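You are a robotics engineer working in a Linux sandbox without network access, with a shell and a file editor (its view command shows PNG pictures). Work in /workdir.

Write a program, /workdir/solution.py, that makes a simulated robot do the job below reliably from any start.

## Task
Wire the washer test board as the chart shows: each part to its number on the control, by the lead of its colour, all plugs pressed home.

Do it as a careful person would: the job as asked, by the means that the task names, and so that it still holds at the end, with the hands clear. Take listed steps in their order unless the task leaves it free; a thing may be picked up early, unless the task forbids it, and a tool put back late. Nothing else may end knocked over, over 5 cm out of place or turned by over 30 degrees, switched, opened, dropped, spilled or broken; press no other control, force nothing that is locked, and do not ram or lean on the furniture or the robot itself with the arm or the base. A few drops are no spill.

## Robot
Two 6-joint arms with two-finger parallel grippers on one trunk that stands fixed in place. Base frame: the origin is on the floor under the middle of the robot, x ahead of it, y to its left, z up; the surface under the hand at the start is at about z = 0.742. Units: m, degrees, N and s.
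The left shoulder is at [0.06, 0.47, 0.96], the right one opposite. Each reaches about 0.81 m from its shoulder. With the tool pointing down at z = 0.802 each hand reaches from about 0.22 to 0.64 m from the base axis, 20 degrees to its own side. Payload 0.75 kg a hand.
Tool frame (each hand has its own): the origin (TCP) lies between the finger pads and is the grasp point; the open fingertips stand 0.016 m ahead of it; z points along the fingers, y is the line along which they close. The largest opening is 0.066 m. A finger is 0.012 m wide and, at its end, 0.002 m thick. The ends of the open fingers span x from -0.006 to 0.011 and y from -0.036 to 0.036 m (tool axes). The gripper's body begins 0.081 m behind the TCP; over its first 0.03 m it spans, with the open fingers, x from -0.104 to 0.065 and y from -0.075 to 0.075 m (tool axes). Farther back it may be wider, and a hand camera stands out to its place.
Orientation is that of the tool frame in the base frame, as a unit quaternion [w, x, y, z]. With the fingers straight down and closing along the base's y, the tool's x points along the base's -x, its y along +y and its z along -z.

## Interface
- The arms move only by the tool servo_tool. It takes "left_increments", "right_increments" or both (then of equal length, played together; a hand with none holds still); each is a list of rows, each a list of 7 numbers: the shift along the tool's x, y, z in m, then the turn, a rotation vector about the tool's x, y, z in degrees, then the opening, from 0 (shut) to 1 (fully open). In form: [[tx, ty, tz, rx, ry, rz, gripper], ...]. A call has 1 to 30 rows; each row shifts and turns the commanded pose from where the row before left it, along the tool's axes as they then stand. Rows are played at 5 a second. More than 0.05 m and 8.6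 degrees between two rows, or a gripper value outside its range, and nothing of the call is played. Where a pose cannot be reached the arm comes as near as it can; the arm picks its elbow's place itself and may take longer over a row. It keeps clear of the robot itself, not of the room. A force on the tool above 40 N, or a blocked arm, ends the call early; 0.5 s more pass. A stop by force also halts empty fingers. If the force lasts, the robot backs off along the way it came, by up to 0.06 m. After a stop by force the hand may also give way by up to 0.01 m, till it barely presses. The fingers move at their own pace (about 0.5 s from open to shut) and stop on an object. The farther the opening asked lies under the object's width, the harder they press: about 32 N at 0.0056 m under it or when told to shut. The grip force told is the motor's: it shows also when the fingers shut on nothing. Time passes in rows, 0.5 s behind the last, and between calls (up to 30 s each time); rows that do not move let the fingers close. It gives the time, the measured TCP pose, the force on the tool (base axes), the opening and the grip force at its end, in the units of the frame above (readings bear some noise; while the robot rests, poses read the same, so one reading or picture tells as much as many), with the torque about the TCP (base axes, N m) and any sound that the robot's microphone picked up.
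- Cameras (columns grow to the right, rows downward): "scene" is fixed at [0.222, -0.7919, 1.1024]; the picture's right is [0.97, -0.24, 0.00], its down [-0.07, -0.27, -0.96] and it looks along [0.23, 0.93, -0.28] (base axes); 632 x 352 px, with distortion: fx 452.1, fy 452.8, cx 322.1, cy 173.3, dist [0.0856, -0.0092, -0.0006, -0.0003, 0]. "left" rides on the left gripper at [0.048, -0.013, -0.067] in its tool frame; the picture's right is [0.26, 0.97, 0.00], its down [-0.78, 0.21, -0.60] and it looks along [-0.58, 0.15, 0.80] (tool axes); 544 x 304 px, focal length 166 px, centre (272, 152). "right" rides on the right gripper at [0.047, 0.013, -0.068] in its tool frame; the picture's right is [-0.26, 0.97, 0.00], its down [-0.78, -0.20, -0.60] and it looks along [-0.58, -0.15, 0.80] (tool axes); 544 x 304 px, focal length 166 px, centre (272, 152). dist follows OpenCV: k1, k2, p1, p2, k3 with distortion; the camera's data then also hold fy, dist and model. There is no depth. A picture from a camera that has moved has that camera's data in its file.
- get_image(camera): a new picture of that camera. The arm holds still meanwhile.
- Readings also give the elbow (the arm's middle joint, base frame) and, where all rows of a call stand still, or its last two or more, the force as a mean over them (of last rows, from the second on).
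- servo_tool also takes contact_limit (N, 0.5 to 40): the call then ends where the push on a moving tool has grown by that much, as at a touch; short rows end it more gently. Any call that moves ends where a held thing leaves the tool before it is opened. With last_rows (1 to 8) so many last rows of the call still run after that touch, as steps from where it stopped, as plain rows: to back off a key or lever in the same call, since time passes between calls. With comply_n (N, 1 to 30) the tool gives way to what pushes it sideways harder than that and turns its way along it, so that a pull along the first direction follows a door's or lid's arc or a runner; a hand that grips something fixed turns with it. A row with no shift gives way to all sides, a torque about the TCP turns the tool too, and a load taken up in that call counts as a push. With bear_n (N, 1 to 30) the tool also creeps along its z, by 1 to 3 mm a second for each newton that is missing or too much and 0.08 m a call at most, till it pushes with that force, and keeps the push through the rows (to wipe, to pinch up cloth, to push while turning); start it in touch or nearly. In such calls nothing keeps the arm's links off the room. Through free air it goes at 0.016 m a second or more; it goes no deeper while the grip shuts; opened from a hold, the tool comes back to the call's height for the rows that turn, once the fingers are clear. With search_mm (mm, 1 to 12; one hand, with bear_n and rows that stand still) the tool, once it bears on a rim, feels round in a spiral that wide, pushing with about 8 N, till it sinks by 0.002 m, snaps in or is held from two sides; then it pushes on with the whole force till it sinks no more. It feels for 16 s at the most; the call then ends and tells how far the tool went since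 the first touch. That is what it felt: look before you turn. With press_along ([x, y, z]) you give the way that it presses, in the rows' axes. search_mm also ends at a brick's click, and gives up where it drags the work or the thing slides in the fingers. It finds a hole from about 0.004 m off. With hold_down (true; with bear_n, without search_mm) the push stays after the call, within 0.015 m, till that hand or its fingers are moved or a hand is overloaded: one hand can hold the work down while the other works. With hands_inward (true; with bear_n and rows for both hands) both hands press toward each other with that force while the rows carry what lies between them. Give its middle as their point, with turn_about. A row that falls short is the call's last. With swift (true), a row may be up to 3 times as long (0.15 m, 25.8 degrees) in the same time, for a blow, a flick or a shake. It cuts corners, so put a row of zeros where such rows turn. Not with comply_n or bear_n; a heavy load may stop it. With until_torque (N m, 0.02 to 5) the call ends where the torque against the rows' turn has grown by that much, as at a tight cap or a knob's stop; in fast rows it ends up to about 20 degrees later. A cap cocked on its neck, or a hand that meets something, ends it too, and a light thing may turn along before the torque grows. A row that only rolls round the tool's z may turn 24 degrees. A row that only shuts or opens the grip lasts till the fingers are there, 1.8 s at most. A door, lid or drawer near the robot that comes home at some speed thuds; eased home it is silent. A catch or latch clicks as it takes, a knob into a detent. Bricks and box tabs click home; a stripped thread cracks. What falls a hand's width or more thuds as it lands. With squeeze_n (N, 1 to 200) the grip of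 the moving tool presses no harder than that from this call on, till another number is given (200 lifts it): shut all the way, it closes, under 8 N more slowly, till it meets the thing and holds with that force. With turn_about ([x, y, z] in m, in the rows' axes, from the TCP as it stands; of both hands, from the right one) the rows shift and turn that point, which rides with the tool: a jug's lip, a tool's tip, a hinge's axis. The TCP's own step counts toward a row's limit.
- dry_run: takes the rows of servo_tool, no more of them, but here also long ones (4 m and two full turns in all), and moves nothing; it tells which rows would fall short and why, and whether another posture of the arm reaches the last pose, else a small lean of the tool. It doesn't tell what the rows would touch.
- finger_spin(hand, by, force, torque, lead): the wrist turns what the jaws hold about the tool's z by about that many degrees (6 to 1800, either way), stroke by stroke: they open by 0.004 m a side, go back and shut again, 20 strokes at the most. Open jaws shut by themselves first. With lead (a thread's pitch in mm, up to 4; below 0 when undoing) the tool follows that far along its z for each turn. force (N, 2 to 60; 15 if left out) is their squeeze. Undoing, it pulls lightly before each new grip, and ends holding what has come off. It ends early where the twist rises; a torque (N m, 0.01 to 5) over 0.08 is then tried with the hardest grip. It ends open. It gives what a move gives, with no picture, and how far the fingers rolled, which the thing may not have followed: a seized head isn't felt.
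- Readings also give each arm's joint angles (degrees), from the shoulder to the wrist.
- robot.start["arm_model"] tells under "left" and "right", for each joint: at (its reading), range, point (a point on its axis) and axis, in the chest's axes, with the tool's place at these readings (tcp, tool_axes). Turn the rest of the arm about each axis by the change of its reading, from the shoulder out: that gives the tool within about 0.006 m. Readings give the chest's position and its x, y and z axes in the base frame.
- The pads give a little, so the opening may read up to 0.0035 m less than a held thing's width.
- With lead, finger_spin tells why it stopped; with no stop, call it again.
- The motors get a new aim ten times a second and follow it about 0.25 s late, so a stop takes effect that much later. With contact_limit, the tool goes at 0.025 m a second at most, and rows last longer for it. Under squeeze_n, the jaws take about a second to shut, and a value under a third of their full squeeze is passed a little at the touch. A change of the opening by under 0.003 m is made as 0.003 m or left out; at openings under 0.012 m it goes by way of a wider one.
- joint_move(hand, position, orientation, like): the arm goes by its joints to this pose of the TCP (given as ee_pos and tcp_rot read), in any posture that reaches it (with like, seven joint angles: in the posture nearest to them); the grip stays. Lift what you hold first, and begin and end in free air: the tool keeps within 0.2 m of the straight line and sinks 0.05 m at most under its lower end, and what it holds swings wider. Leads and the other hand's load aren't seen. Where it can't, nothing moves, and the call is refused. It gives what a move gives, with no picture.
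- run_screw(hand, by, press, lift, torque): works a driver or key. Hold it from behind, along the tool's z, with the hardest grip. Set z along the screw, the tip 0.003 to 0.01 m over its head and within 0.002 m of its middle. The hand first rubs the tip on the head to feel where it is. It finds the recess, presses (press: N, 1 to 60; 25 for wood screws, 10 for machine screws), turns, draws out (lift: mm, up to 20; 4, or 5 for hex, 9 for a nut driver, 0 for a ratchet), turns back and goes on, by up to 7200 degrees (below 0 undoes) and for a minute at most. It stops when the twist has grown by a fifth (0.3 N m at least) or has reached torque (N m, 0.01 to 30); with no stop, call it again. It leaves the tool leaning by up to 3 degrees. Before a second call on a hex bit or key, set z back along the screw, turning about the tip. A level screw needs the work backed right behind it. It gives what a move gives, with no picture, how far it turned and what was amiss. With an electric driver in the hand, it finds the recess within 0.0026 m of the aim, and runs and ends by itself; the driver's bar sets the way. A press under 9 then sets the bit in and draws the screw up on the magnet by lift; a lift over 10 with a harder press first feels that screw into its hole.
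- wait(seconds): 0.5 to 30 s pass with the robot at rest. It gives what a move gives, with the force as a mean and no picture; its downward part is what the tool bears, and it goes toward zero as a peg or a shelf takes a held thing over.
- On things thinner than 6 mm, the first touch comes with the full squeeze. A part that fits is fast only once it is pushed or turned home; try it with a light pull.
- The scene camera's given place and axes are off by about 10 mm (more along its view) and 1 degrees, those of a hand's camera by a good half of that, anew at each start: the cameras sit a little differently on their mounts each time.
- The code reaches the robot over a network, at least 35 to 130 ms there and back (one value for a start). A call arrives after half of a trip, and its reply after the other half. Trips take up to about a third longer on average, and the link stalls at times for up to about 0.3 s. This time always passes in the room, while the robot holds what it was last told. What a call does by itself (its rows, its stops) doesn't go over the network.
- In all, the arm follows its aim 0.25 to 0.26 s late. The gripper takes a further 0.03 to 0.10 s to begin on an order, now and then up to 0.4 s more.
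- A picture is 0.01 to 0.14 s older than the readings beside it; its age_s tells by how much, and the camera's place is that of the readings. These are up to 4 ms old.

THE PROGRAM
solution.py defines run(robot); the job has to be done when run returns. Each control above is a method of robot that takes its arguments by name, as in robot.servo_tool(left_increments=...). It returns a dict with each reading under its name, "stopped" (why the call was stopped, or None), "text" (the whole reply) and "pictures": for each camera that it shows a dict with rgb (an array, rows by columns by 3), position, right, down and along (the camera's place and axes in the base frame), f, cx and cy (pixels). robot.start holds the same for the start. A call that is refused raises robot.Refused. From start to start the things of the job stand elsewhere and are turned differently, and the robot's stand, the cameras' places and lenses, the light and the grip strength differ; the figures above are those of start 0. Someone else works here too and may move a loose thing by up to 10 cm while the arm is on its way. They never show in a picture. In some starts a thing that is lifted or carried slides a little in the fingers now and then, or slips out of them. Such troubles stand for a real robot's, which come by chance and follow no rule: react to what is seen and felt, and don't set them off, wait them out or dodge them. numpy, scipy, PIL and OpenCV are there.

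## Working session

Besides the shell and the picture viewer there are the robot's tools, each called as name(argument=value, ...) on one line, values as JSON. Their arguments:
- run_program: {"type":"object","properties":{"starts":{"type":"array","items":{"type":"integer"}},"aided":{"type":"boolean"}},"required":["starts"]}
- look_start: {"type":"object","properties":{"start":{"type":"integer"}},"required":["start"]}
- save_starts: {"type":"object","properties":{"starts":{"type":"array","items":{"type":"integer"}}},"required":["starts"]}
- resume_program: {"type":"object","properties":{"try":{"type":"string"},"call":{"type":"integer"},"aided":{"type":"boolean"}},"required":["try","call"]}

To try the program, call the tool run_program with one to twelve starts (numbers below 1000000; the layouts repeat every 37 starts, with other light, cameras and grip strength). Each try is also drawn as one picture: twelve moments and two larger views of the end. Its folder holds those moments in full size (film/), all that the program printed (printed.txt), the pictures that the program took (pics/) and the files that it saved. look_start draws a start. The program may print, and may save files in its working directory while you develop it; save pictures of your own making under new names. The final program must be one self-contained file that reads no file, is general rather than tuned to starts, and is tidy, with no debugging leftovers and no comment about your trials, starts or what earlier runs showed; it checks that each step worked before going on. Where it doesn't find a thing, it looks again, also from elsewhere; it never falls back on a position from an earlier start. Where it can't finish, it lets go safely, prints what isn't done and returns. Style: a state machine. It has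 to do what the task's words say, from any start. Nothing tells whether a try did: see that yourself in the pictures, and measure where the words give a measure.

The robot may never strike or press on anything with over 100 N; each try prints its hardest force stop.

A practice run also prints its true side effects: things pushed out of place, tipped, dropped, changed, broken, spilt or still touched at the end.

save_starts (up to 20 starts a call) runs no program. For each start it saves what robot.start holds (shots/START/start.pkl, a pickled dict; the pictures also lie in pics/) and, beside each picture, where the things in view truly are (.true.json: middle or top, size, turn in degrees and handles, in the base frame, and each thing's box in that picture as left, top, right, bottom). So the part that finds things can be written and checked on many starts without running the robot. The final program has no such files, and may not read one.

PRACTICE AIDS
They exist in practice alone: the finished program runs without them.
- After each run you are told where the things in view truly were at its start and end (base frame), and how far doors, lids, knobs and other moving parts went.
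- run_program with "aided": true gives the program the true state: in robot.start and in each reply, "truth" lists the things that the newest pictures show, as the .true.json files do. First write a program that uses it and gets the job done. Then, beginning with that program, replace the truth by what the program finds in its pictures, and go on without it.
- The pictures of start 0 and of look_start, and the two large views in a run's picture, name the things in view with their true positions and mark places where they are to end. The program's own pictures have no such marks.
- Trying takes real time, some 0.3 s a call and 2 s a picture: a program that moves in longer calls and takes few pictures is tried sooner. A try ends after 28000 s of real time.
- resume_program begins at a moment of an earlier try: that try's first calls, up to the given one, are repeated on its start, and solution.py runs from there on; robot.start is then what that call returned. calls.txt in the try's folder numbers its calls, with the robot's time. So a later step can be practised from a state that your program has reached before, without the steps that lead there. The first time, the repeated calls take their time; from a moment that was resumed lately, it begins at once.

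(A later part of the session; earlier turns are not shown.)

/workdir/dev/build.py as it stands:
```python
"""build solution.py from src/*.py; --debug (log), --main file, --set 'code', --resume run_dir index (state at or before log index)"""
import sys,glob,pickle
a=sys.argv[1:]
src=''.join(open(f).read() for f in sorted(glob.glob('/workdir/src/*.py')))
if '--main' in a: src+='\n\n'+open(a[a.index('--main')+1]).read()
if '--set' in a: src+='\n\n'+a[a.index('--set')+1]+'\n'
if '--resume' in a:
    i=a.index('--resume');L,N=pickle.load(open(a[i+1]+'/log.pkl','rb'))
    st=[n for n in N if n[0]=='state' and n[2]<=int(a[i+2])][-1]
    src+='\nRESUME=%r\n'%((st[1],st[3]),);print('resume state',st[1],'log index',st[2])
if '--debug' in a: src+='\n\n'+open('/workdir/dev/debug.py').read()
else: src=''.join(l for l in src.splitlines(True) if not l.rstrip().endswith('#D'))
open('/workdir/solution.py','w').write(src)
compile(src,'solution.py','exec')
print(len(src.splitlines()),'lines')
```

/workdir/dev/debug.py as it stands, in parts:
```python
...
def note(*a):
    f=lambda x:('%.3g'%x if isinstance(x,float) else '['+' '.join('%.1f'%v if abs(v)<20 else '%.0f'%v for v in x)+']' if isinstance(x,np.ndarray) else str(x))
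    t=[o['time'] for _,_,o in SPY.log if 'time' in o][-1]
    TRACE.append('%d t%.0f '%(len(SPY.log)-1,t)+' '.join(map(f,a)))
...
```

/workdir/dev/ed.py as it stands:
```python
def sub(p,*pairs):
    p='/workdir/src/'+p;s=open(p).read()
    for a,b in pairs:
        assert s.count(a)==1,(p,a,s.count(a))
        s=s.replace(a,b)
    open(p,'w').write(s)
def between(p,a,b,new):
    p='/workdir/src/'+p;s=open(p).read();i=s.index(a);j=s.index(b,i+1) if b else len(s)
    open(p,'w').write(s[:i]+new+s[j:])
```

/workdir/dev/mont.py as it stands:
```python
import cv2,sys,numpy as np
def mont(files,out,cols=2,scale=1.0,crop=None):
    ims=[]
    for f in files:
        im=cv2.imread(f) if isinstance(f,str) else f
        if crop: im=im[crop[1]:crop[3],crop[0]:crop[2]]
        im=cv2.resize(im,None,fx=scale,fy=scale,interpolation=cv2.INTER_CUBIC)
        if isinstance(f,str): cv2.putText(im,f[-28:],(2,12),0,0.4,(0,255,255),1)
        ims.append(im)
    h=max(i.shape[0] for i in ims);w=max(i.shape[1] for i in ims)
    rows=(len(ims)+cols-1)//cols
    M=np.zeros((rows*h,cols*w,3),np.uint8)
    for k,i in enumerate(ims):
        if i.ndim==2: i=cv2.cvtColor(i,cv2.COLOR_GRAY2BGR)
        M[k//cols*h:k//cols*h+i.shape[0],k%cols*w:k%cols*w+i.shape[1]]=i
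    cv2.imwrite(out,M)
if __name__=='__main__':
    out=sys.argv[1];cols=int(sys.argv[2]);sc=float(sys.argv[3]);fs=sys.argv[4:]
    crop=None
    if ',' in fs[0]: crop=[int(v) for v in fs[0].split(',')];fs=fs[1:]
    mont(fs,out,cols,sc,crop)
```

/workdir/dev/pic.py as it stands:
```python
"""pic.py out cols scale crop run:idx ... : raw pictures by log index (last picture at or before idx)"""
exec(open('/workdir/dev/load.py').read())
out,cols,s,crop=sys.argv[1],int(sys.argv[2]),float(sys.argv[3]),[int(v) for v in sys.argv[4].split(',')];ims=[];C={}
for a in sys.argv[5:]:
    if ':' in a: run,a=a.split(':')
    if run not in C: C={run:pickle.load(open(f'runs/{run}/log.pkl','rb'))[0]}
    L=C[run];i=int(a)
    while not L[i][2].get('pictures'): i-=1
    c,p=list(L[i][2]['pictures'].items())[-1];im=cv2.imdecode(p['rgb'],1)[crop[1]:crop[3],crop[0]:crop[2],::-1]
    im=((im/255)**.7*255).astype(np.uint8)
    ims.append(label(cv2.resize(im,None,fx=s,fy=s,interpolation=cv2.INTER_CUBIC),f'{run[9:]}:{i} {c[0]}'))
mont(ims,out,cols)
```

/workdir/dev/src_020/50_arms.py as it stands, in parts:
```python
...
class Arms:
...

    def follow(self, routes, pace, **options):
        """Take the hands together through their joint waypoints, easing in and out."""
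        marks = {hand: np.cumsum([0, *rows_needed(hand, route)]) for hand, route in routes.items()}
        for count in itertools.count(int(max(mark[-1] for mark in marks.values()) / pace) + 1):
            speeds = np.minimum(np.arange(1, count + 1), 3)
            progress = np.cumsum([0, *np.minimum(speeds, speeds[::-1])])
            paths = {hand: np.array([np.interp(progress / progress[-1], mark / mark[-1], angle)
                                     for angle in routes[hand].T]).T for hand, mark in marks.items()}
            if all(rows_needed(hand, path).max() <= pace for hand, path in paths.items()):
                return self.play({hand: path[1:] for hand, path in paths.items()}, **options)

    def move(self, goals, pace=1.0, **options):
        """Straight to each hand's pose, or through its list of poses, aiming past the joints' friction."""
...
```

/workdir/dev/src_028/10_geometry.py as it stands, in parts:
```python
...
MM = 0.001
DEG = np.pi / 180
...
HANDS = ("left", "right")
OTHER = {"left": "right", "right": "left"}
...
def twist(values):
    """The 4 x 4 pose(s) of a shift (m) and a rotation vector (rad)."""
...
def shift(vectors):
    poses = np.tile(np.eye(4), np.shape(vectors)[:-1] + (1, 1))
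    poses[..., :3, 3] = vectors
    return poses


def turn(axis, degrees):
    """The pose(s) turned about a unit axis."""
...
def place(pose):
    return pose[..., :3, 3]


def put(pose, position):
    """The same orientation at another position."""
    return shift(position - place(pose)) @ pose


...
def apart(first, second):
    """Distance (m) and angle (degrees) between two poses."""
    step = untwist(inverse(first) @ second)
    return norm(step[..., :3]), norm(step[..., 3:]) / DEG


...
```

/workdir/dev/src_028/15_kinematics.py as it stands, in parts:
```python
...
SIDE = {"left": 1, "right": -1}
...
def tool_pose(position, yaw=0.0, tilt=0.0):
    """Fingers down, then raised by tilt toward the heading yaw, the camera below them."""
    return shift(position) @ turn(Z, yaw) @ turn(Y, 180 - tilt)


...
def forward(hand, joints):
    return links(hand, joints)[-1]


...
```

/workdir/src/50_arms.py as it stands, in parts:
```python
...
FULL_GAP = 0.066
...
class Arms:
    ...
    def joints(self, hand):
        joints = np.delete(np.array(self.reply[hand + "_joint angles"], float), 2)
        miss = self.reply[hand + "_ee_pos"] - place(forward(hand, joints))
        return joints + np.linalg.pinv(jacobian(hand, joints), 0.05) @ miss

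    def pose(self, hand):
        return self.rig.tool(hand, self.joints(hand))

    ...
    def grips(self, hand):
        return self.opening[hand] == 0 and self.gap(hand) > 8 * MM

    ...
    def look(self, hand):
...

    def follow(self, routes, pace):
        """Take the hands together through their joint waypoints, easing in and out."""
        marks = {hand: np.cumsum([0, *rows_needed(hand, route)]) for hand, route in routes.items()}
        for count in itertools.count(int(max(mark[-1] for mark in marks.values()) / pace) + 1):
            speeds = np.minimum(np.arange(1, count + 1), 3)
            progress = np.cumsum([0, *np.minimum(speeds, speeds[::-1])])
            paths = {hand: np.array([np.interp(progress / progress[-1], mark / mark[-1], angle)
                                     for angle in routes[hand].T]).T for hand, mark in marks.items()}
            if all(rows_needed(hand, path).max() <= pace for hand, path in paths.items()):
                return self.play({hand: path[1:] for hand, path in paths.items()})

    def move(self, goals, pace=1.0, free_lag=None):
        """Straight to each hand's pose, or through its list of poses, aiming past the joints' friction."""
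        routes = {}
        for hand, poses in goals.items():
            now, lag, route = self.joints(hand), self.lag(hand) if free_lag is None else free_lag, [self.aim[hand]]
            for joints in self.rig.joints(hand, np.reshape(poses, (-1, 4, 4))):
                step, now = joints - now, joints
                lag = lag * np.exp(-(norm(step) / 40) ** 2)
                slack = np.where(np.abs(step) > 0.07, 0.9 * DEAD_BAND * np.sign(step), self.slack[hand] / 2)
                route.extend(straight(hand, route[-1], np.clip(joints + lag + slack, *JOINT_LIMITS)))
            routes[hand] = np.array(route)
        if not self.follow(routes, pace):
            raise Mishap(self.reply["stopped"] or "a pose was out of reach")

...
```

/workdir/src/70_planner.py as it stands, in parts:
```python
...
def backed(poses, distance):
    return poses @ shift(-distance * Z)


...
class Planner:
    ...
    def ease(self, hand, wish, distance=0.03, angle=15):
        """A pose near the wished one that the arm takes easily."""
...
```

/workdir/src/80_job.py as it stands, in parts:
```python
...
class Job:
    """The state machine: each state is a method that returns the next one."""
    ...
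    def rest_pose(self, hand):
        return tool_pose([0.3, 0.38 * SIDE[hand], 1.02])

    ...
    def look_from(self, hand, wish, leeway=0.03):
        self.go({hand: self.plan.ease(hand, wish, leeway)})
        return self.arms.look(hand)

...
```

View /workdir/view/a.png

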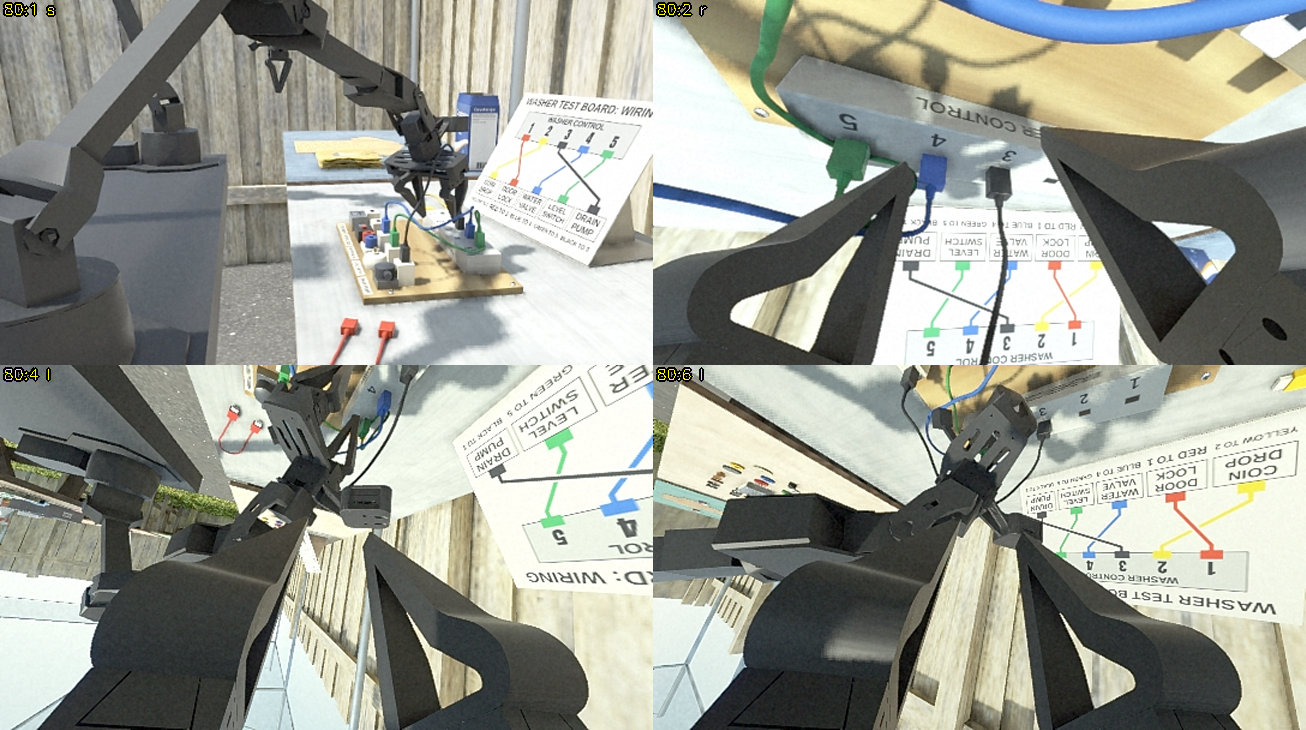

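```bash
cd /workdir && cat src/10_geometry.py src/15_kinematics.py | grep -v '^$' | head -170; cat > dev/handmain.py <<'E'
def _snapshot(s):
    a=s.arms
    for k,(yaw,gap) in enumerate(((0,.032),(90,.032),(-90,.032),(90,.066),(90,0.004),(45,0.032))):
        a.opening['right']=gap
        a.move({'right':tool_pose([0.42,-0.05,1.0],yaw),'left':tool_pose([0.42,0.07,1.02],-90,55)})
        a.look('left')
Job.find=Job.recover=Job.choose=_snapshot;Job.report=lambda s:None
E
python3 dev/build.py --debug --main dev/handmain.py --resume runs/033_start80 47
```

```text
import itertools
import cv2
import numpy as np
from scipy.optimize import least_squares
from scipy.spatial.transform import Rotation
MM = 0.001
DEG = np.pi / 180
X, Y, Z = np.eye(3)
HANDS = ("left", "right")
OTHER = {"left": "right", "right": "left"}
# ---------------------------------------------------------------- geometry
def twist(values):
    """The 4 x 4 pose(s) of a shift (m) and a rotation vector (rad)."""
    values = np.asarray(values, float)
    flat = values.reshape(-1, 6)
    poses = np.tile(np.eye(4), (len(flat), 1, 1))
    poses[:, :3, :3] = Rotation.from_rotvec(flat[:, 3:]).as_matrix()
    poses[:, :3, 3] = flat[:, :3]
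    return poses.reshape(values.shape[:-1] + (4, 4))
def untwist(poses):
    flat = poses.reshape(-1, 4, 4)
    turns = Rotation.from_matrix(flat[:, :3, :3]).as_rotvec()
    return np.c_[flat[:, :3, 3], turns].reshape(poses.shape[:-2] + (6,))
def shift(vectors):
    poses = np.tile(np.eye(4), np.shape(vectors)[:-1] + (1, 1))
    poses[..., :3, 3] = vectors
    return poses
def turn(axis, degrees):
    """The pose(s) turned about a unit axis."""
    angle = np.asarray(degrees, float)[..., None, None] * DEG
    cross = np.zeros((4, 4))
    cross[[2, 0, 1], [1, 2, 0]] = axis
    cross -= cross.T
    return np.eye(4) + np.sin(angle) * cross + (1 - np.cos(angle)) * (cross @ cross)
def inverse(poses):
    return np.linalg.inv(poses)
def carry(poses, points):
    """Points (n x 3) taken through one pose or through each of several."""
    return points @ np.swapaxes(poses[..., :3, :3], -1, -2) + poses[..., None, :3, 3]
def place(pose):
    return pose[..., :3, 3]
def put(pose, position):
    """The same orientation at another position."""
    return shift(position - place(pose)) @ pose
def norm(vectors):
    return np.linalg.norm(vectors, axis=-1)
def unit(vectors):
    return vectors / np.maximum(norm(vectors), 1e-12)[..., None]
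def heading(vectors):
    return np.arctan2(vectors[..., 1], vectors[..., 0]) / DEG
def wrap(degrees, period=360):
    return (degrees + period / 2) % period - period / 2
def apart(first, second):
    """Distance (m) and angle (degrees) between two poses."""
    step = untwist(inverse(first) @ second)
    return norm(step[..., :3]), norm(step[..., 3:]) / DEG
def lattice(*axes):
    return np.stack(np.meshgrid(*axes, indexing="ij"), -1).reshape(-1, len(axes)).astype(float)
def ramp(values, low, high):
    return np.clip((values - low) / (high - low), 0, 1)
# ---------------------------------------------------------------- arm kinematics
SIDE = {"left": 1, "right": -1}
SHOULDER = {"left": np.array([0.06, 0.47, 0.96]), "right": np.array([0.06, -0.47, 0.96])}
UPPER_ARM, FOREARM, HAND_LENGTH, ELBOW_CRANK = 0.30585, 0.3, 0.19973, 11.227
JOINT_LIMITS = np.array([[-60, -70, 16, -165, 12, -167], [120, 67.5, 160, 165, 120, 167]])
UNREACHABLE = 100
def tool_pose(position, yaw=0.0, tilt=0.0):
    """Fingers down, then raised by tilt toward the heading yaw, the camera below them."""
    return shift(position) @ turn(Z, yaw) @ turn(Y, 180 - tilt)
def links(hand, joints):
    """The frames of the six joints and of the tool, for rows of joint angles."""
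    angles, sign = np.moveaxis(np.asarray(joints, float), -1, 0), -SIDE[hand]
    base = shift(SHOULDER[hand]) @ turn(Z, sign * angles[0])
    shoulder = base @ turn(Y, angles[1] + ELBOW_CRANK)
    elbow = shoulder @ shift(UPPER_ARM * Z) @ turn(Y, angles[2] - ELBOW_CRANK)
    forearm = elbow @ shift(FOREARM * Z) @ turn(Z, sign * angles[3])
    wrist = forearm @ turn(Y, angles[4])
    flange = wrist @ turn(Z, sign * angles[5])
    return base, shoulder, elbow, forearm, wrist, flange, flange @ shift(HAND_LENGTH * Z)
def forward(hand, joints):
    return links(hand, joints)[-1]
def jacobian(hand, joints):
    """How the TCP shifts for a degree of each joint."""
    places = place(forward(hand, joints[..., None, :] + np.vstack([np.zeros(6), np.eye(6) * 0.01])))
    return np.swapaxes(places[..., 1:, :] - places[..., :1, :], -1, -2) / 0.01
def solve(hand, poses):
    """The joint angles for these tool poses; the elbow of a pose out of reach lies beyond its limit."""
    wrist = place(poses) - poses[..., :3, 2] * HAND_LENGTH - SHOULDER[hand]
    span, sign = np.clip(norm(wrist), 0.05, UPPER_ARM + FOREARM - 1e-6), -SIDE[hand]
    bend = np.arccos((span ** 2 - UPPER_ARM ** 2 - FOREARM ** 2) / (2 * UPPER_ARM * FOREARM)) / DEG
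    lift = np.arccos((span ** 2 + UPPER_ARM ** 2 - FOREARM ** 2) / (2 * span * UPPER_ARM))
    lean = (np.arccos(unit(wrist)[..., 2]) - lift) / DEG
    rest = turn(Y, -lean - bend) @ turn(Z, -heading(wrist)) @ poses
    return np.stack([sign * heading(wrist), lean - ELBOW_CRANK, bend + ELBOW_CRANK - (norm(wrist) - span) / MM,
                     sign * heading(rest[..., :2, 2]), np.arccos(np.clip(rest[..., 2, 2], -1, 1)) / DEG,
                     sign * heading(rest[..., 2, :2] * [-1, 1])], -1)
def strain(joints):
    """A cost that grows toward the joints' limits and is prohibitive beyond them."""
    margins = np.minimum(joints - JOINT_LIMITS[0], JOINT_LIMITS[1] - joints) / [8, 4, 12, 12, 10, 8]
    return np.where(margins > 0, 4 * np.exp(-np.abs(margins)), UNREACHABLE - 10 * margins).sum(-1)
def straight(hand, start, end):
    """Joint waypoints that keep the TCP on a straight line while the wrist turns evenly."""
    route = np.linspace(start, end, 17)
    line = np.linspace(*place(forward(hand, route[[0, -1]])), 17)
    inner = route[1:-1]
    for _ in range(8):
        misses = line[1:-1] - place(forward(hand, inner))
        steps = np.linalg.pinv(jacobian(hand, inner)[..., :3], 0.05) @ misses[..., None]
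        inner[:, :3] = np.clip(inner[:, :3] + np.clip(steps[..., 0], -12, 12), *JOINT_LIMITS[:, :3])
    return route[1:]
resume state find log index 47
1601 lines
```

resume_program(try="033_start80", call=47, aided=true)

```text
start 80: the program ran to its end; ended at 83 s after 12 calls; force stops 0; side effects: none; picture: runs/035_start80/film.png
truly, at the start (base frame, m): yellow lead middle [0.657, 0.336, 0.745]; yellow plug middle [0.623, 0.236, 0.748], turned 174.0 degrees; yellow plug middle [0.671, 0.231, 0.748], turned 174.0 degrees; red lead middle [0.314, -0.378, 0.745]; red plug middle [0.334, -0.274, 0.748], turned -24.0 degrees; red plug middle [0.377, -0.293, 0.748], turned -24.0 degrees; blue lead middle [0.514, 0.386, 0.745]; blue plug middle [0.464, 0.292, 0.748], turned 165.0 degrees; blue plug middle [0.511, 0.28, 0.748], turned 165.0 degrees; green lead middle [0.539, -0.375, 0.745]; green plug middle [0.566, -0.272, 0.748], turned -28.0 degrees; green plug middle [0.608, -0.295, 0.748], turned -28.0 degrees; black lead middle [0.493, 0.31, 0.75]; black plug middle [0.477, 0.208, 0.748], turned -177.0 degrees; black plug middle [0.525, 0.21, 0.748], turned -177.0 degrees
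truly, at the end (base frame, m): yellow lead middle [0.657, 0.336, 0.745]; yellow plug middle [0.623, 0.236, 0.748], turned 174.0 degrees; yellow plug middle [0.671, 0.231, 0.748], turned 174.0 degrees; red lead middle [0.314, -0.378, 0.745]; red plug middle [0.334, -0.274, 0.748], turned -24.0 degrees; red plug middle [0.377, -0.293, 0.748], turned -24.0 degrees; blue lead middle [0.514, 0.386, 0.745]; blue plug middle [0.464, 0.292, 0.748], turned 165.0 degrees; blue plug middle [0.511, 0.28, 0.748], turned 165.0 degrees; green lead middle [0.539, -0.375, 0.745]; green plug middle [0.566, -0.272, 0.748], turned -28.0 degrees; green plug middle [0.608, -0.295, 0.748], turned -28.0 degrees; black lead middle [0.493, 0.31, 0.75]; black plug middle [0.525, 0.21, 0.748], turned -177.0 degrees
real 13 s, cpu 0 s, pics 6
```

```bash
cd /workdir && grep get_image runs/035_start80/calls.txt | tail -6; python3 dev/pic.py view/a.png 3 1.6 140,0,410,230 035_start80:2 4 6 8 10 12
```

```text
49 64.4 s get_image
51 67.6 s get_image
53 73.0 s get_image
55 78.5 s get_image
57 79.8 s get_image
59 82.8 s get_image
```

View /workdir/view/a.png

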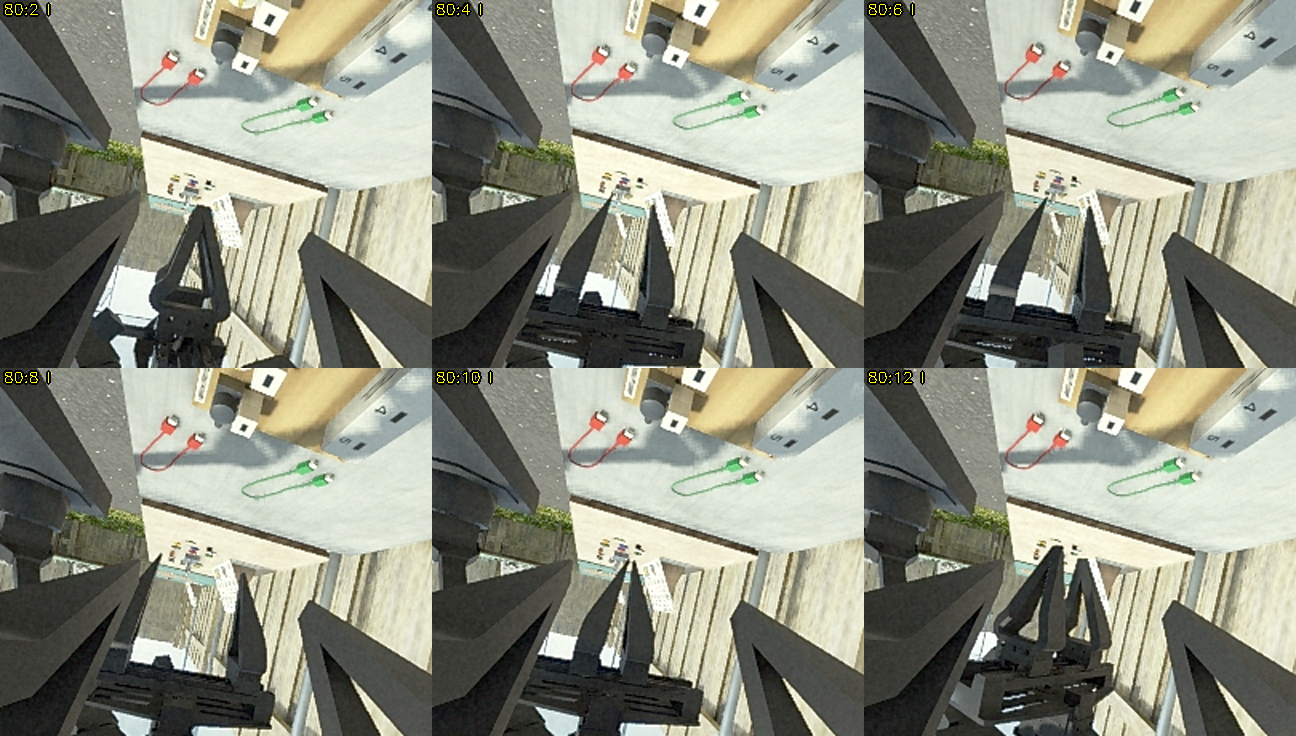

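```bash
cd /workdir && python3 - <<'E'
exec(open('dev/ed.py').read())
sub('50_arms.py',("    def follow(self, routes, pace):","    def follow(self, routes, pace, **options):"),
("for hand, path in paths.items()})\n\n    def move(self, goals, pace=1.0, free_lag=None):","for hand, path in paths.items()}, **options)\n\n    def move(self, goals, pace=1.0, free_lag=None, **options):"),
("if not self.follow(routes, pace):","if not self.follow(routes, pace, **options):"))
E
python3 - <<'E'
exec(open('/workdir/dev/load.py').read())
for run,idx,h in (('033_start80',(392,393,394,395,396),'right'),('033_start80',(713,714,715,716,717,718),'left'),('029_start59',range(1400,1425),'right')):
    L,N=pickle.load(open(f'/workdir/runs/{run}/log.pkl','rb'));B=np.linalg.inv(pickle.loads([n for n in N if n[0]=='state'][-1][3])['rig']['board'])
    for i in idx:
        n,k,o=L[i]
        if n!='servo_tool': continue
        j=np.delete(o[h+'_joint angles'],2);T=B@forward(h,j)
        print(run,i,list(k),place(T).round(3)*1000,'z',T[:3,2].round(2),'x',T[:3,0].round(2),o[h+'_contact_force'],o[h+'_ft_torque'],o[h+'_finger_gap'],(o['stopped'] or '')[:30])
E
cat > dev/escmain.py <<'E'
def _esc(s):
    a=s.arms
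    hand=min(HANDS,key=lambda h:-apart(a.pose(h),s.rest_pose(h))[0])
    for h in HANDS: a.aim[h]=a.joints(h)
    caught=a.pose(hand)
    if not a.grips(hand): a.opening[hand]=GAP
    for (x,y),yaw in DODGES:
        low=put(turn(Z,yaw)@caught,place(caught)+s.rig.board[:3,:3]@[x,y,-0.025])
        try:
            a.move({hand:[s.plan.ease(hand,p,0.01,15) for p in (shift(-.025*Z)@caught,low,shift(0.13*Z)@low)]},0.5,contact_limit=20);note('free',x,y,yaw);break
        except Mishap: note('held',x,y,yaw,place(a.pose(hand)-caught)/MM,np.array(a.reply[hand+'_contact_force']),np.array(a.reply[hand+'_ft_torque'])*10)
Job.find=Job.recover=Job.choose=_esc;Job.report=lambda s:None
E
python3 dev/build.py --debug --main dev/escmain.py --set 'GAP=0.032;DODGES=[((0,.07),0),((0,-.07),0),((-.07,0),0),((0.05,0),0),((0,0),-50),((0,0),50)]' --resume runs/033_start80 394
```

```text
033_start80 392 ['right_increments'] [130. -11.  25.] z [ 0.45  0.22 -0.87] x [-0.76 -0.41 -0.5 ] [-0.6, -0.8, 0.5] [0.07, -0.06, 0.03] 0.0321 
033_start80 393 ['right_increments'] [107. -23.  52.] z [ 0.44  0.22 -0.87] x [-0.76 -0.42 -0.5 ] [7.3, 6.8, -2.4] [-0.07, 0.07, 0.01] 0.0321 
033_start80 394 ['right_increments'] [ 82. -48.  46.] z [ 0.34  0.11 -0.93] x [-0.78 -0.52 -0.34] [-2.8, -3.0, -0.6] [-0.11, 0.05, 0.04] 0.066 stopped in row 5 (right hand):
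033_start80 395 ['right_increments'] [ 83. -47.  48.] z [ 0.34  0.11 -0.93] x [-0.78 -0.51 -0.35] [-2.6, -3.6, 0.3] [-0.03, -0.03, -0.01] 0.0321 
033_start80 396 ['right_increments'] [ 47. -65.  51.] z [ 0.27  0.03 -0.96] x [-0.81 -0.54 -0.25] [-4.8, -5.3, -0.4] [-0.04, 0.04, 0.02] 0.0321 stopped in row 4 (right hand):
033_start80 714 ['left_increments'] [125.  41.  29.] z [ 0.8  -0.01 -0.59] x [-0.59 -0.03 -0.8 ] [-4.1, 6.2, 0.5] [0.05, 0.03, 0.06] 0.0318 
033_start80 715 ['left_increments'] [87. 48. 45.] z [ 0.8  -0.01 -0.6 ] x [-0.6  -0.03 -0.8 ] [6.2, -7.9, -3.4] [0.02, 0.0, 0.0] 0.0321 
033_start80 716 ['left_increments'] [ 39. 121.  69.] z [ 0.61  0.17 -0.77] x [-0.79  0.1  -0.6 ] [-1.9, 3.8, 0.2] [0.1, 0.1, 0.07] 0.0321 stopped in row 7 (left hand): 
033_start80 717 ['left_increments'] [ 40. 121.  70.] z [ 0.61  0.17 -0.77] x [-0.79  0.1  -0.61] [-2.8, 4.4, 0.5] [-0.03, 0.03, 0.06] 0.0321 
033_start80 718 ['left_increments'] [ 24. 135.  70.] z [ 0.58  0.23 -0.78] x [-0.81  0.07 -0.58] [3.6, -0.8, -7.1] [0.43, -0.48, 0.84] 0.0315 stopped in row 4 (left hand): 
029_start59 1401 ['left_increments'] [ -28. -109.  231.] z [ 0.14  0.9  -0.41] x [0.28 0.36 0.89] [-3.3, -2.8, 0.1] [-0.03, -0.01, -0.06] 0.0172 
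029_start59 1402 ['right_increments'] [ 124. -121.  131.] z [ 0.87  0.03 -0.5 ] x [-0.49  0.24 -0.84] [-5.3, -8.8, 0.7] [0.1, 0.06, -0.01] 0.0172 
029_start59 1403 ['right_increments'] [ 139. -122.   67.] z [ 0.87 -0.07 -0.48] x [-0.48  0.07 -0.87] [-3.1, -5.2, 1.9] [0.01, -0.04, -0.07] 0.0172 
029_start59 1405 ['right_increments'] [ 130. -122.   42.] z [ 0.86 -0.06 -0.51] x [-0.51  0.06 -0.86] [6.5, 8.9, -0.3] [-0.05, -0.03, -0.01] 0.0172 
029_start59 1406 ['right_increments'] [ 133. -119.   50.] z [ 0.86 -0.05 -0.5 ] x [-0.5   0.08 -0.86] [-5.9, -9.3, 2.7] [0.06, -0.06, 0.05] 0.0172 
029_start59 1407 ['right_increments'] [ 133. -122.   41.] z [ 0.86 -0.06 -0.51] x [-0.5   0.07 -0.86] [-0.5, 0.2, 1.3] [-0.01, -0.06, 0.09] 0.0172 
029_start59 1408 ['right_increments'] [ 131. -122.   38.] z [ 0.86 -0.06 -0.51] x [-0.51  0.06 -0.86] [10.1, 10.8, 0.7] [0.03, -0.14, -0.01] 0.0172 
029_start59 1409 ['right_increments'] [ 130. -120.   41.] z [ 0.86 -0.06 -0.51] x [-0.51  0.07 -0.86] [-2.2, -4.3, 0.0] [0.05, -0.02, 0.04] 0.0172 
029_start59 1410 ['right_increments'] [ 131. -119.   38.] z [ 0.86 -0.05 -0.5 ] x [-0.5   0.07 -0.86] [-7.7, -9.1, 5.5] [0.06, 0.01, 0.04] 0.0172 
029_start59 1411 ['right_increments'] [ 132. -119.   37.] z [ 0.87 -0.05 -0.5 ] x [-0.5   0.07 -0.87] [-3.3, -2.4, 11.9] [0.03, -0.05, -0.17] 0.0172 
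029_start59 1412 ['right_increments'] [ 132. -118.   38.] z [ 0.87 -0.05 -0.5 ] x [-0.49  0.07 -0.87] [-5.8, -7.5, 13.2] [0.05, -0.04, 0.06] 0.0172 
029_start59 1413 ['right_increments'] [ 132. -117.   38.] z [ 0.86 -0.05 -0.5 ] x [-0.5   0.07 -0.86] [-3.3, -5.5, 3.0] [0.08, -0.11, 0.02] 0.0172 
029_start59 1414 ['bear_n', 'search_mm', 'press_along', 'right_increments'] [ 134. -120.   36.] z [ 0.88 -0.06 -0.46] x [-0.46  0.09 -0.89] [3.2, -2.2, 8.3] [0.04, -0.17, 0.09] 0.017 
029_start59 1415 ['contact_limit', 'right_increments'] [ 134. -120.   37.] z [ 0.89 -0.06 -0.46] x [-0.46  0.09 -0.89] [-1.8, -3.2, 0.2] [0.09, -0.01, 0.01] 0.017 stopped in row 1 (right hand):
029_start59 1417 ['right_increments'] [ 133. -120.   36.] z [ 0.87 -0.04 -0.49] x [-0.49  0.06 -0.87] [3.6, 5.6, 0.7] [-0.02, -0.06, -0.04] 0.017 
029_start59 1419 ['right_increments'] [ 129. -120.   58.] z [ 0.86 -0.05 -0.51] x [-0.51  0.06 -0.86] [5.1, 5.8, -0.4] [0.05, -0.03, 0.06] 0.017 
029_start59 1421 ['right_increments'] [ 106. -129.  123.] z [ 0.79  0.01 -0.61] x [-0.58  0.31 -0.75] [3.2, 3.4, 0.0] [0.03, -0.01, -0.19] 0.017 stopped in row 9 (right hand):
029_start59 1422 ['right_increments'] [  95. -154.  108.] z [ 0.58  0.01 -0.82] x [-0.71  0.5  -0.5 ] [-1.3, -2.8, 0.0] [-0.07, -0.43, -0.15] 0.017 stopped in row 9 (right hand):
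029_start59 1423 ['right_increments'] [  84. -157.   92.] z [ 0.56  0.03 -0.83] x [-0.76  0.42 -0.49] [-3.8, -4.3, 0.2] [0.03, -0.08, 0.02] 0.017 stopped in row 5 (right hand):
029_start59 1424 ['right_increments'] [  48. -184.   57.] z [ 0.38 -0.01 -0.92] x [-0.91  0.16 -0.38] [-2.9, -3.4, 0.7] [-0.17, 0.01, -0.19] 0.017 stopped in row 7 (right hand):
resume state recover log index 394
1609 lines
```

resume_program(try="033_start80", call=394, aided=true)

```text
start 80: the program ran to its end; ended at 678 s after 1 calls; force stops 1, the hardest at 40 N; side effects: none; picture: runs/036_start80/film.png
truly, at the start (base frame, m): yellow lead middle [0.657, 0.336, 0.745]; yellow plug middle [0.623, 0.236, 0.748], turned 174.0 degrees; yellow plug middle [0.671, 0.231, 0.748], turned 174.0 degrees; red lead middle [0.314, -0.378, 0.745]; red plug middle [0.334, -0.274, 0.748], turned -24.0 degrees; red plug middle [0.377, -0.293, 0.748], turned -24.0 degrees; blue lead middle [0.514, 0.386, 0.745]; blue plug middle [0.464, 0.292, 0.748], turned 165.0 degrees; blue plug middle [0.511, 0.28, 0.748], turned 165.0 degrees; green lead middle [0.539, -0.375, 0.745]; green plug middle [0.566, -0.272, 0.748], turned -28.0 degrees; green plug middle [0.608, -0.295, 0.748], turned -28.0 degrees; black lead middle [0.493, 0.31, 0.75]; black plug middle [0.477, 0.208, 0.748], turned -177.0 degrees; black plug middle [0.525, 0.21, 0.748], turned -177.0 degrees
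truly, at the end (base frame, m): yellow lead middle [0.657, 0.336, 0.745]; yellow plug middle [0.623, 0.236, 0.748], turned 174.0 degrees; yellow plug middle [0.671, 0.231, 0.748], turned 174.0 degrees; red lead middle [0.314, -0.378, 0.745]; red plug middle [0.334, -0.274, 0.748], turned -24.0 degrees; red plug middle [0.377, -0.293, 0.748], turned -24.0 degrees; blue lead middle [0.503, -0.112, 0.842]; blue plug middle [0.448, -0.025, 0.8], turned -93.0 degrees; blue plug middle [0.578, -0.086, 0.8], turned -94.0 degrees; green lead middle [0.536, -0.127, 0.814]; green plug middle [0.443, -0.096, 0.8], turned 87.0 degrees; green plug middle [0.573, -0.137, 0.801], turned 86.0 degrees; black lead middle [0.525, -0.104, 0.889]; black plug middle [0.438, -0.168, 0.8], turned -94.0 degrees; black plug middle [0.581, -0.035, 0.8], turned -93.0 degrees; wiring chart middle [0.836, 0.064, 0.875], turned -84.0 degrees
real 7 s, cpu 0 s, pics 0
```

```bash
cd /workdir && cut -c1-200 runs/036_start80/trace.txt
```

```text
1 t678 free 0 0.07 0
```

```bash
cd /workdir && cat > dev/path.py <<'E'
"""path.py run idx... : commanded tool path (board frame) of calls"""
exec(open('/workdir/dev/load.py').read())
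run=sys.argv[1]
L,N=pickle.load(open(f'/workdir/runs/{run}/log.pkl','rb'));B=np.linalg.inv(pickle.loads([n for n in N if n[0]=='state'][-1][3])['rig']['board'])
for i in map(int,sys.argv[2:]):
    n,k,o=L[i];j=i-1
    while 'left_joint angles' not in L[j][2]: j-=1
    for h in HANDS:
        if h+'_increments' not in k: continue
        T=B@forward(h,np.delete(L[j][2][h+'_joint angles'],2));print(i,h,(o['stopped'] or '')[:30])
        R=k[h+'_increments']
        for q,r in enumerate([[0]*7]+R):
            T=T@twist(np.array(r[:6])*[1,1,1,DEG,DEG,DEG])
            if q%max(1,len(R)//8)==0: print('  ',q,place(T).round(3)*1000,'z',T[:3,2].round(2),'x',T[:3,0].round(2))
E
python3 dev/path.py 033_start80 394 716
```

```text
394 right stopped in row 5 (right hand):
   0 [107. -23.  52.] z [ 0.44  0.22 -0.87] x [-0.76 -0.42 -0.5 ]
   1 [107. -23.  68.] z [ 0.44  0.22 -0.87] x [-0.76 -0.42 -0.5 ]
   2 [108. -23.  99.] z [ 0.44  0.22 -0.87] x [-0.76 -0.42 -0.5 ]
   3 [101. -32. 129.] z [ 0.43  0.21 -0.88] x [-0.75 -0.45 -0.48]
   4 [ 74. -60. 128.] z [ 0.39  0.15 -0.91] x [-0.73 -0.55 -0.41]
   5 [ 44. -92. 127.] z [ 0.35  0.1  -0.93] x [-0.69 -0.64 -0.33]
   6 [  12. -126.  126.] z [ 0.32  0.04 -0.95] x [-0.64 -0.73 -0.25]
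   7 [ -20. -160.  124.] z [ 0.29 -0.01 -0.96] x [-0.57 -0.8  -0.16]
   8 [ -52. -195.  123.] z [ 0.26 -0.06 -0.96] x [-0.5  -0.86 -0.09]
   9 [ -84. -229.  122.] z [ 0.25 -0.1  -0.96] x [-0.41 -0.91 -0.01]
   10 [-105. -252.  121.] z [ 0.24 -0.12 -0.96] x [-0.34 -0.94  0.03]
   11 [-116. -263.  121.] z [ 0.23 -0.13 -0.96] x [-0.31 -0.95  0.05]
716 left stopped in row 7 (left hand): 
   0 [87. 48. 45.] z [ 0.8  -0.01 -0.6 ] x [-0.6  -0.03 -0.8 ]
   1 [88. 48. 61.] z [ 0.8 -0.  -0.6] x [-0.6  -0.03 -0.8 ]
   2 [91. 49. 92.] z [ 0.8  0.  -0.6] x [-0.6  -0.03 -0.8 ]
   3 [ 88.  57. 132.] z [ 0.79  0.01 -0.61] x [-0.61 -0.03 -0.79]
   4 [ 60.  93. 143.] z [ 0.72  0.07 -0.69] x [-0.69  0.02 -0.72]
   5 [ 32. 130. 153.] z [ 0.64  0.13 -0.76] x [-0.77  0.05 -0.64]
   6 [  4. 167. 163.] z [ 0.55  0.17 -0.82] x [-0.83  0.06 -0.55]
   7 [-24. 204. 173.] z [ 0.45  0.19 -0.87] x [-0.89  0.07 -0.45]
   8 [-52. 240. 184.] z [ 0.35  0.2  -0.92] x [-0.94  0.06 -0.34]
   9 [-80. 277. 194.] z [ 0.24  0.18 -0.95] x [-0.97  0.04 -0.24]
   10 [-108.  314.  204.] z [ 0.14  0.15 -0.98] x [-0.99  0.01 -0.14]
   11 [-136.  351.  214.] z [ 0.05  0.09 -0.99] x [-1.   -0.04 -0.06]
   12 [-155.  376.  221.] z [ 0.01  0.03 -1.  ] x [-1.   -0.09 -0.01]
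   13 [-164.  387.  225.] z [-0.01  0.   -1.  ] x [-0.99 -0.12  0.01]
```

```bash
cd /workdir && python3 dev/build.py --debug --main dev/escmain.py --set 'GAP=0.032;DODGES=[((0,.07),0),((0,-.07),0),((-.07,0),0),((0.05,0),0),((0,0),-50),((0,0),50)]' --resume runs/033_start80 716
```

```text
resume state recover log index 716
1609 lines
```

resume_program(try="033_start80", call=716, aided=true)

```text
start 80: the program ran to its end; ended at 1197 s after 6 calls; force stops 9, the hardest at 49 N; side effects: red lead is still touched; picture: runs/037_start80/film.png
truly, at the start (base frame, m): yellow lead middle [0.657, 0.336, 0.745]; yellow plug middle [0.623, 0.236, 0.748], turned 174.0 degrees; yellow plug middle [0.671, 0.231, 0.748], turned 174.0 degrees; red lead middle [0.314, -0.378, 0.745]; red plug middle [0.334, -0.274, 0.748], turned -24.0 degrees; red plug middle [0.377, -0.293, 0.748], turned -24.0 degrees; blue lead middle [0.514, 0.386, 0.745]; blue plug middle [0.464, 0.292, 0.748], turned 165.0 degrees; blue plug middle [0.511, 0.28, 0.748], turned 165.0 degrees; green lead middle [0.539, -0.375, 0.745]; green plug middle [0.566, -0.272, 0.748], turned -28.0 degrees; green plug middle [0.608, -0.295, 0.748], turned -28.0 degrees; black lead middle [0.493, 0.31, 0.75]; black plug middle [0.477, 0.208, 0.748], turned -177.0 degrees; black plug middle [0.525, 0.21, 0.748], turned -177.0 degrees
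truly, at the end (base frame, m): yellow lead middle [0.488, 0.184, 0.753]; yellow plug middle [0.498, 0.097, 0.764], turned 98.0 degrees; yellow plug middle [0.566, 0.285, 0.748], turned -56.0 degrees; red lead middle [0.486, 0.057, 0.888]; red plug middle [0.588, 0.069, 0.8], turned 86.0 degrees; red plug middle [0.452, 0.048, 0.801], turned -94.0 degrees; blue lead middle [0.498, -0.116, 0.841]; blue plug middle [0.448, -0.026, 0.8], turned -94.0 degrees; blue plug middle [0.578, -0.086, 0.8], turned -94.0 degrees; green lead middle [0.534, -0.129, 0.813]; green plug middle [0.442, -0.097, 0.801], turned 86.0 degrees; green plug middle [0.573, -0.137, 0.801], turned 86.0 degrees; black lead middle [0.628, -0.114, 0.831]; black plug middle [0.554, -0.179, 0.765], turned -86.0 degrees; black plug middle [0.583, -0.034, 0.8], turned -94.0 degrees; wiring chart middle [0.836, 0.064, 0.875], turned -84.0 degrees
real 80 s, cpu 1 s, pics 0
```

```bash
cd /workdir && cut -c1-200 runs/037_start80/trace.txt; python3 dev/build.py --debug --main dev/escmain.py --set 'GAP=0.032;DODGES=[((0,.07),0),((0,-.07),0),((-.07,0),0),((0.05,0),0),((0,0),-50),((0,0),50)]' --resume runs/029_start59 1421
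```

```text
1 t1161 STOP stopped in row 5 (left hand): the force on the tool changed by as much as was asked; the commanded pose now lies on the row's line, as far along as the tool got
1 t1161 held 0 0.07 0 [4.0 17.0 -24] [-1.1 1.5 -0.4] [0.2 -1.9 4.2]
2 t1170 STOP stopped in row 11 (left hand): the force on the tool changed by as much as was asked; the commanded pose now lies on the row's line, as far along as the tool got
2 t1170 held 0 -0.07 0 [10.1 -44 25] [2.1 -1.7 -4.2] [2.0 -4.5 0.3]
3 t1175 STOP stopped in row 8 (left hand): the force on the tool changed by as much as was asked; the commanded pose now lies on the row's line, as far along as the tool got
3 t1175 held -0.07 0 0 [-10.3 17.2 -14.8] [1.3 0.5 -1.7] [1.2 -1.9 4.3]
4 t1183 STOP stopped in row 12 (left hand): the force on the tool changed by as much as was asked; the commanded pose now lies on the row's line, as far along as the tool got
4 t1183 held 0.05 0 0 [35 -14.1 35] [2.0 -3.5 -4.8] [2.3 -6.5 2.7]
5 t1188 STOP stopped in row 13 (left hand): the force on the tool changed by as much as was asked; the commanded pose now lies on the row's line, as far along as the tool got
5 t1188 held 0 0 -50 [5.8 -1.0 -25] [0.2 -0.8 -3.5] [1.1 -2.9 4.7]
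6 t1197 STOP stopped in row 24 (left hand): the force on the tool changed by as much as was asked; the commanded pose now lies on the row's line, as far along as the tool got
6 t1197 held 0 0 50 [-2.2 7.5 39] [1.2 -1.8 -5.5] [5.9 -3.8 0.9]
resume state meet log index 1421
1609 lines
```

resume_program(try="029_start59", call=1421, aided=true)

```text
start 59: the program ran to its end; ended at 2419 s after 2 calls; force stops 9, the hardest at 60 N; side effects: none; picture: runs/038_start59/film.png
truly, at the start (base frame, m): yellow lead middle [0.487, 0.47, 0.737]; yellow plug middle [0.526, 0.373, 0.739], turned -147.0 degrees; yellow plug middle [0.567, 0.4, 0.739], turned -142.0 degrees; red lead middle [0.416, -0.292, 0.735]; red plug middle [0.43, -0.187, 0.739], turned -21.0 degrees; red plug middle [0.474, -0.204, 0.739], turned -21.0 degrees; blue lead middle [0.261, 0.42, 0.735]; blue plug middle [0.314, 0.328, 0.739], turned -137.0 degrees; blue plug middle [0.349, 0.361, 0.739], turned -137.0 degrees; green lead middle [0.638, -0.241, 0.735]; green plug middle [0.626, -0.136, 0.739], turned -7.0 degrees; green plug middle [0.674, -0.142, 0.739], turned -7.0 degrees; black lead middle [0.459, 0.483, 0.737]; black plug middle [0.417, 0.385, 0.739], turned 168.0 degrees; black plug middle [0.458, 0.379, 0.739], turned 165.0 degrees
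truly, at the end (base frame, m): yellow lead middle [0.517, 0.452, 0.737]; yellow plug middle [0.572, 0.355, 0.739], turned -139.0 degrees; yellow plug middle [0.584, 0.386, 0.739], turned -154.0 degrees; red lead middle [0.415, -0.291, 0.735]; red plug middle [0.43, -0.187, 0.739], turned -21.0 degrees; red plug middle [0.474, -0.204, 0.739], turned -21.0 degrees; blue lead middle [0.261, 0.42, 0.735]; blue plug middle [0.314, 0.328, 0.739], turned -137.0 degrees; blue plug middle [0.349, 0.361, 0.739], turned -137.0 degrees; green lead middle [0.49, -0.02, 0.765]; green plug middle [0.449, 0.03, 0.791], turned 96.0 degrees; green plug middle [0.485, -0.095, 0.745], turned 164.0 degrees; black lead middle [0.48, 0.466, 0.738]; black plug middle [0.419, 0.375, 0.739], turned 154.0 degrees; black plug middle [0.45, 0.371, 0.739], turned 149.0 degrees
In hand_over: the plug has slipped out
real 10 s, cpu 1 s, pics 0
```

```bash
cd /workdir && cut -c1-200 runs/038_start59/trace.txt
```

```text
0 t2403 meet 3.29 [37 -120 223] [0.6 0.6 0.5] 0.203 [33 30 77 70 46 47] [37 36 90 124 55 -1.6] [29 46 79 121 76 -13.8]
1 t2408 MISHAP hand_over the plug has slipped out
2 t2418 free 0 0.07 0
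```

```bash
cd /workdir && cat > dev/snapmain.py <<'E'
def _snapshot(s):
    a=s.arms
    hand=min(HANDS,key=lambda h:-apart(a.pose(h),s.rest_pose(h))[0]);o=OTHER[hand]
    for h in HANDS: a.aim[h]=a.joints(h)
    a.robot.get_image(camera='scene');a.look(hand)
    p=place(a.pose(hand)@shift([0.04,0,-0.07]));a.opening[o]=FULL_GAP
    for yaw in (-90,-60):
        s.look_from(o,backed(tool_pose(p+0.08*Z,yaw*SIDE[o],65),0.12),0.01)
Job.find=Job.recover=Job.choose=_snapshot;Job.report=lambda s:None
E
python3 dev/build.py --debug --main dev/snapmain.py --resume runs/033_start80 716
```

```text
resume state recover log index 716
1603 lines
```

resume_program(try="033_start80", call=716, aided=true)

```text
start 80: the program ran to its end; ended at 1163 s after 6 calls; force stops 1, the hardest at 49 N; side effects: red lead is still touched; picture: runs/039_start80/film.png
truly, at the start (base frame, m): yellow lead middle [0.657, 0.336, 0.745]; yellow plug middle [0.623, 0.236, 0.748], turned 174.0 degrees; yellow plug middle [0.671, 0.231, 0.748], turned 174.0 degrees; red lead middle [0.314, -0.378, 0.745]; red plug middle [0.334, -0.274, 0.748], turned -24.0 degrees; red plug middle [0.377, -0.293, 0.748], turned -24.0 degrees; blue lead middle [0.514, 0.386, 0.745]; blue plug middle [0.464, 0.292, 0.748], turned 165.0 degrees; blue plug middle [0.511, 0.28, 0.748], turned 165.0 degrees; green lead middle [0.539, -0.375, 0.745]; green plug middle [0.566, -0.272, 0.748], turned -28.0 degrees; green plug middle [0.608, -0.295, 0.748], turned -28.0 degrees; black lead middle [0.493, 0.31, 0.75]; black plug middle [0.477, 0.208, 0.748], turned -177.0 degrees; black plug middle [0.525, 0.21, 0.748], turned -177.0 degrees
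truly, at the end (base frame, m): yellow lead middle [0.488, 0.184, 0.753]; yellow plug middle [0.498, 0.097, 0.764], turned 98.0 degrees; yellow plug middle [0.566, 0.285, 0.748], turned -56.0 degrees; red lead middle [0.47, 0.083, 0.859]; red plug middle [0.588, 0.07, 0.8], turned 86.0 degrees; red plug middle [0.452, 0.048, 0.801], turned -94.0 degrees; blue lead middle [0.498, -0.116, 0.841]; blue plug middle [0.448, -0.026, 0.8], turned -94.0 degrees; blue plug middle [0.578, -0.086, 0.8], turned -94.0 degrees; green lead middle [0.534, -0.129, 0.813]; green plug middle [0.442, -0.097, 0.801], turned 86.0 degrees; green plug middle [0.573, -0.137, 0.801], turned 86.0 degrees; black lead middle [0.628, -0.114, 0.831]; black plug middle [0.554, -0.179, 0.765], turned -86.0 degrees; black plug middle [0.583, -0.034, 0.8], turned -94.0 degrees; wiring chart middle [0.836, 0.064, 0.875], turned -84.0 degrees
real 14 s, cpu 0 s, pics 4
```

```bash
cd /workdir && python3 dev/pic.py view/b.png 2 1.2 0,0,544,304 039_start80:1 2; python3 dev/pic.py view/c.png 2 3 160,0,378,150 039_start80:4 6; python3 -c "
import cv2,numpy as np
a,b=cv2.imread('view/b.png'),cv2.imread('view/c.png');w=min(a.shape[1],b.shape[1]);cv2.imwrite('view/a.png',np.vstack([a[:,:w],b[:,:w]]))"
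```

```text
(no output)
```

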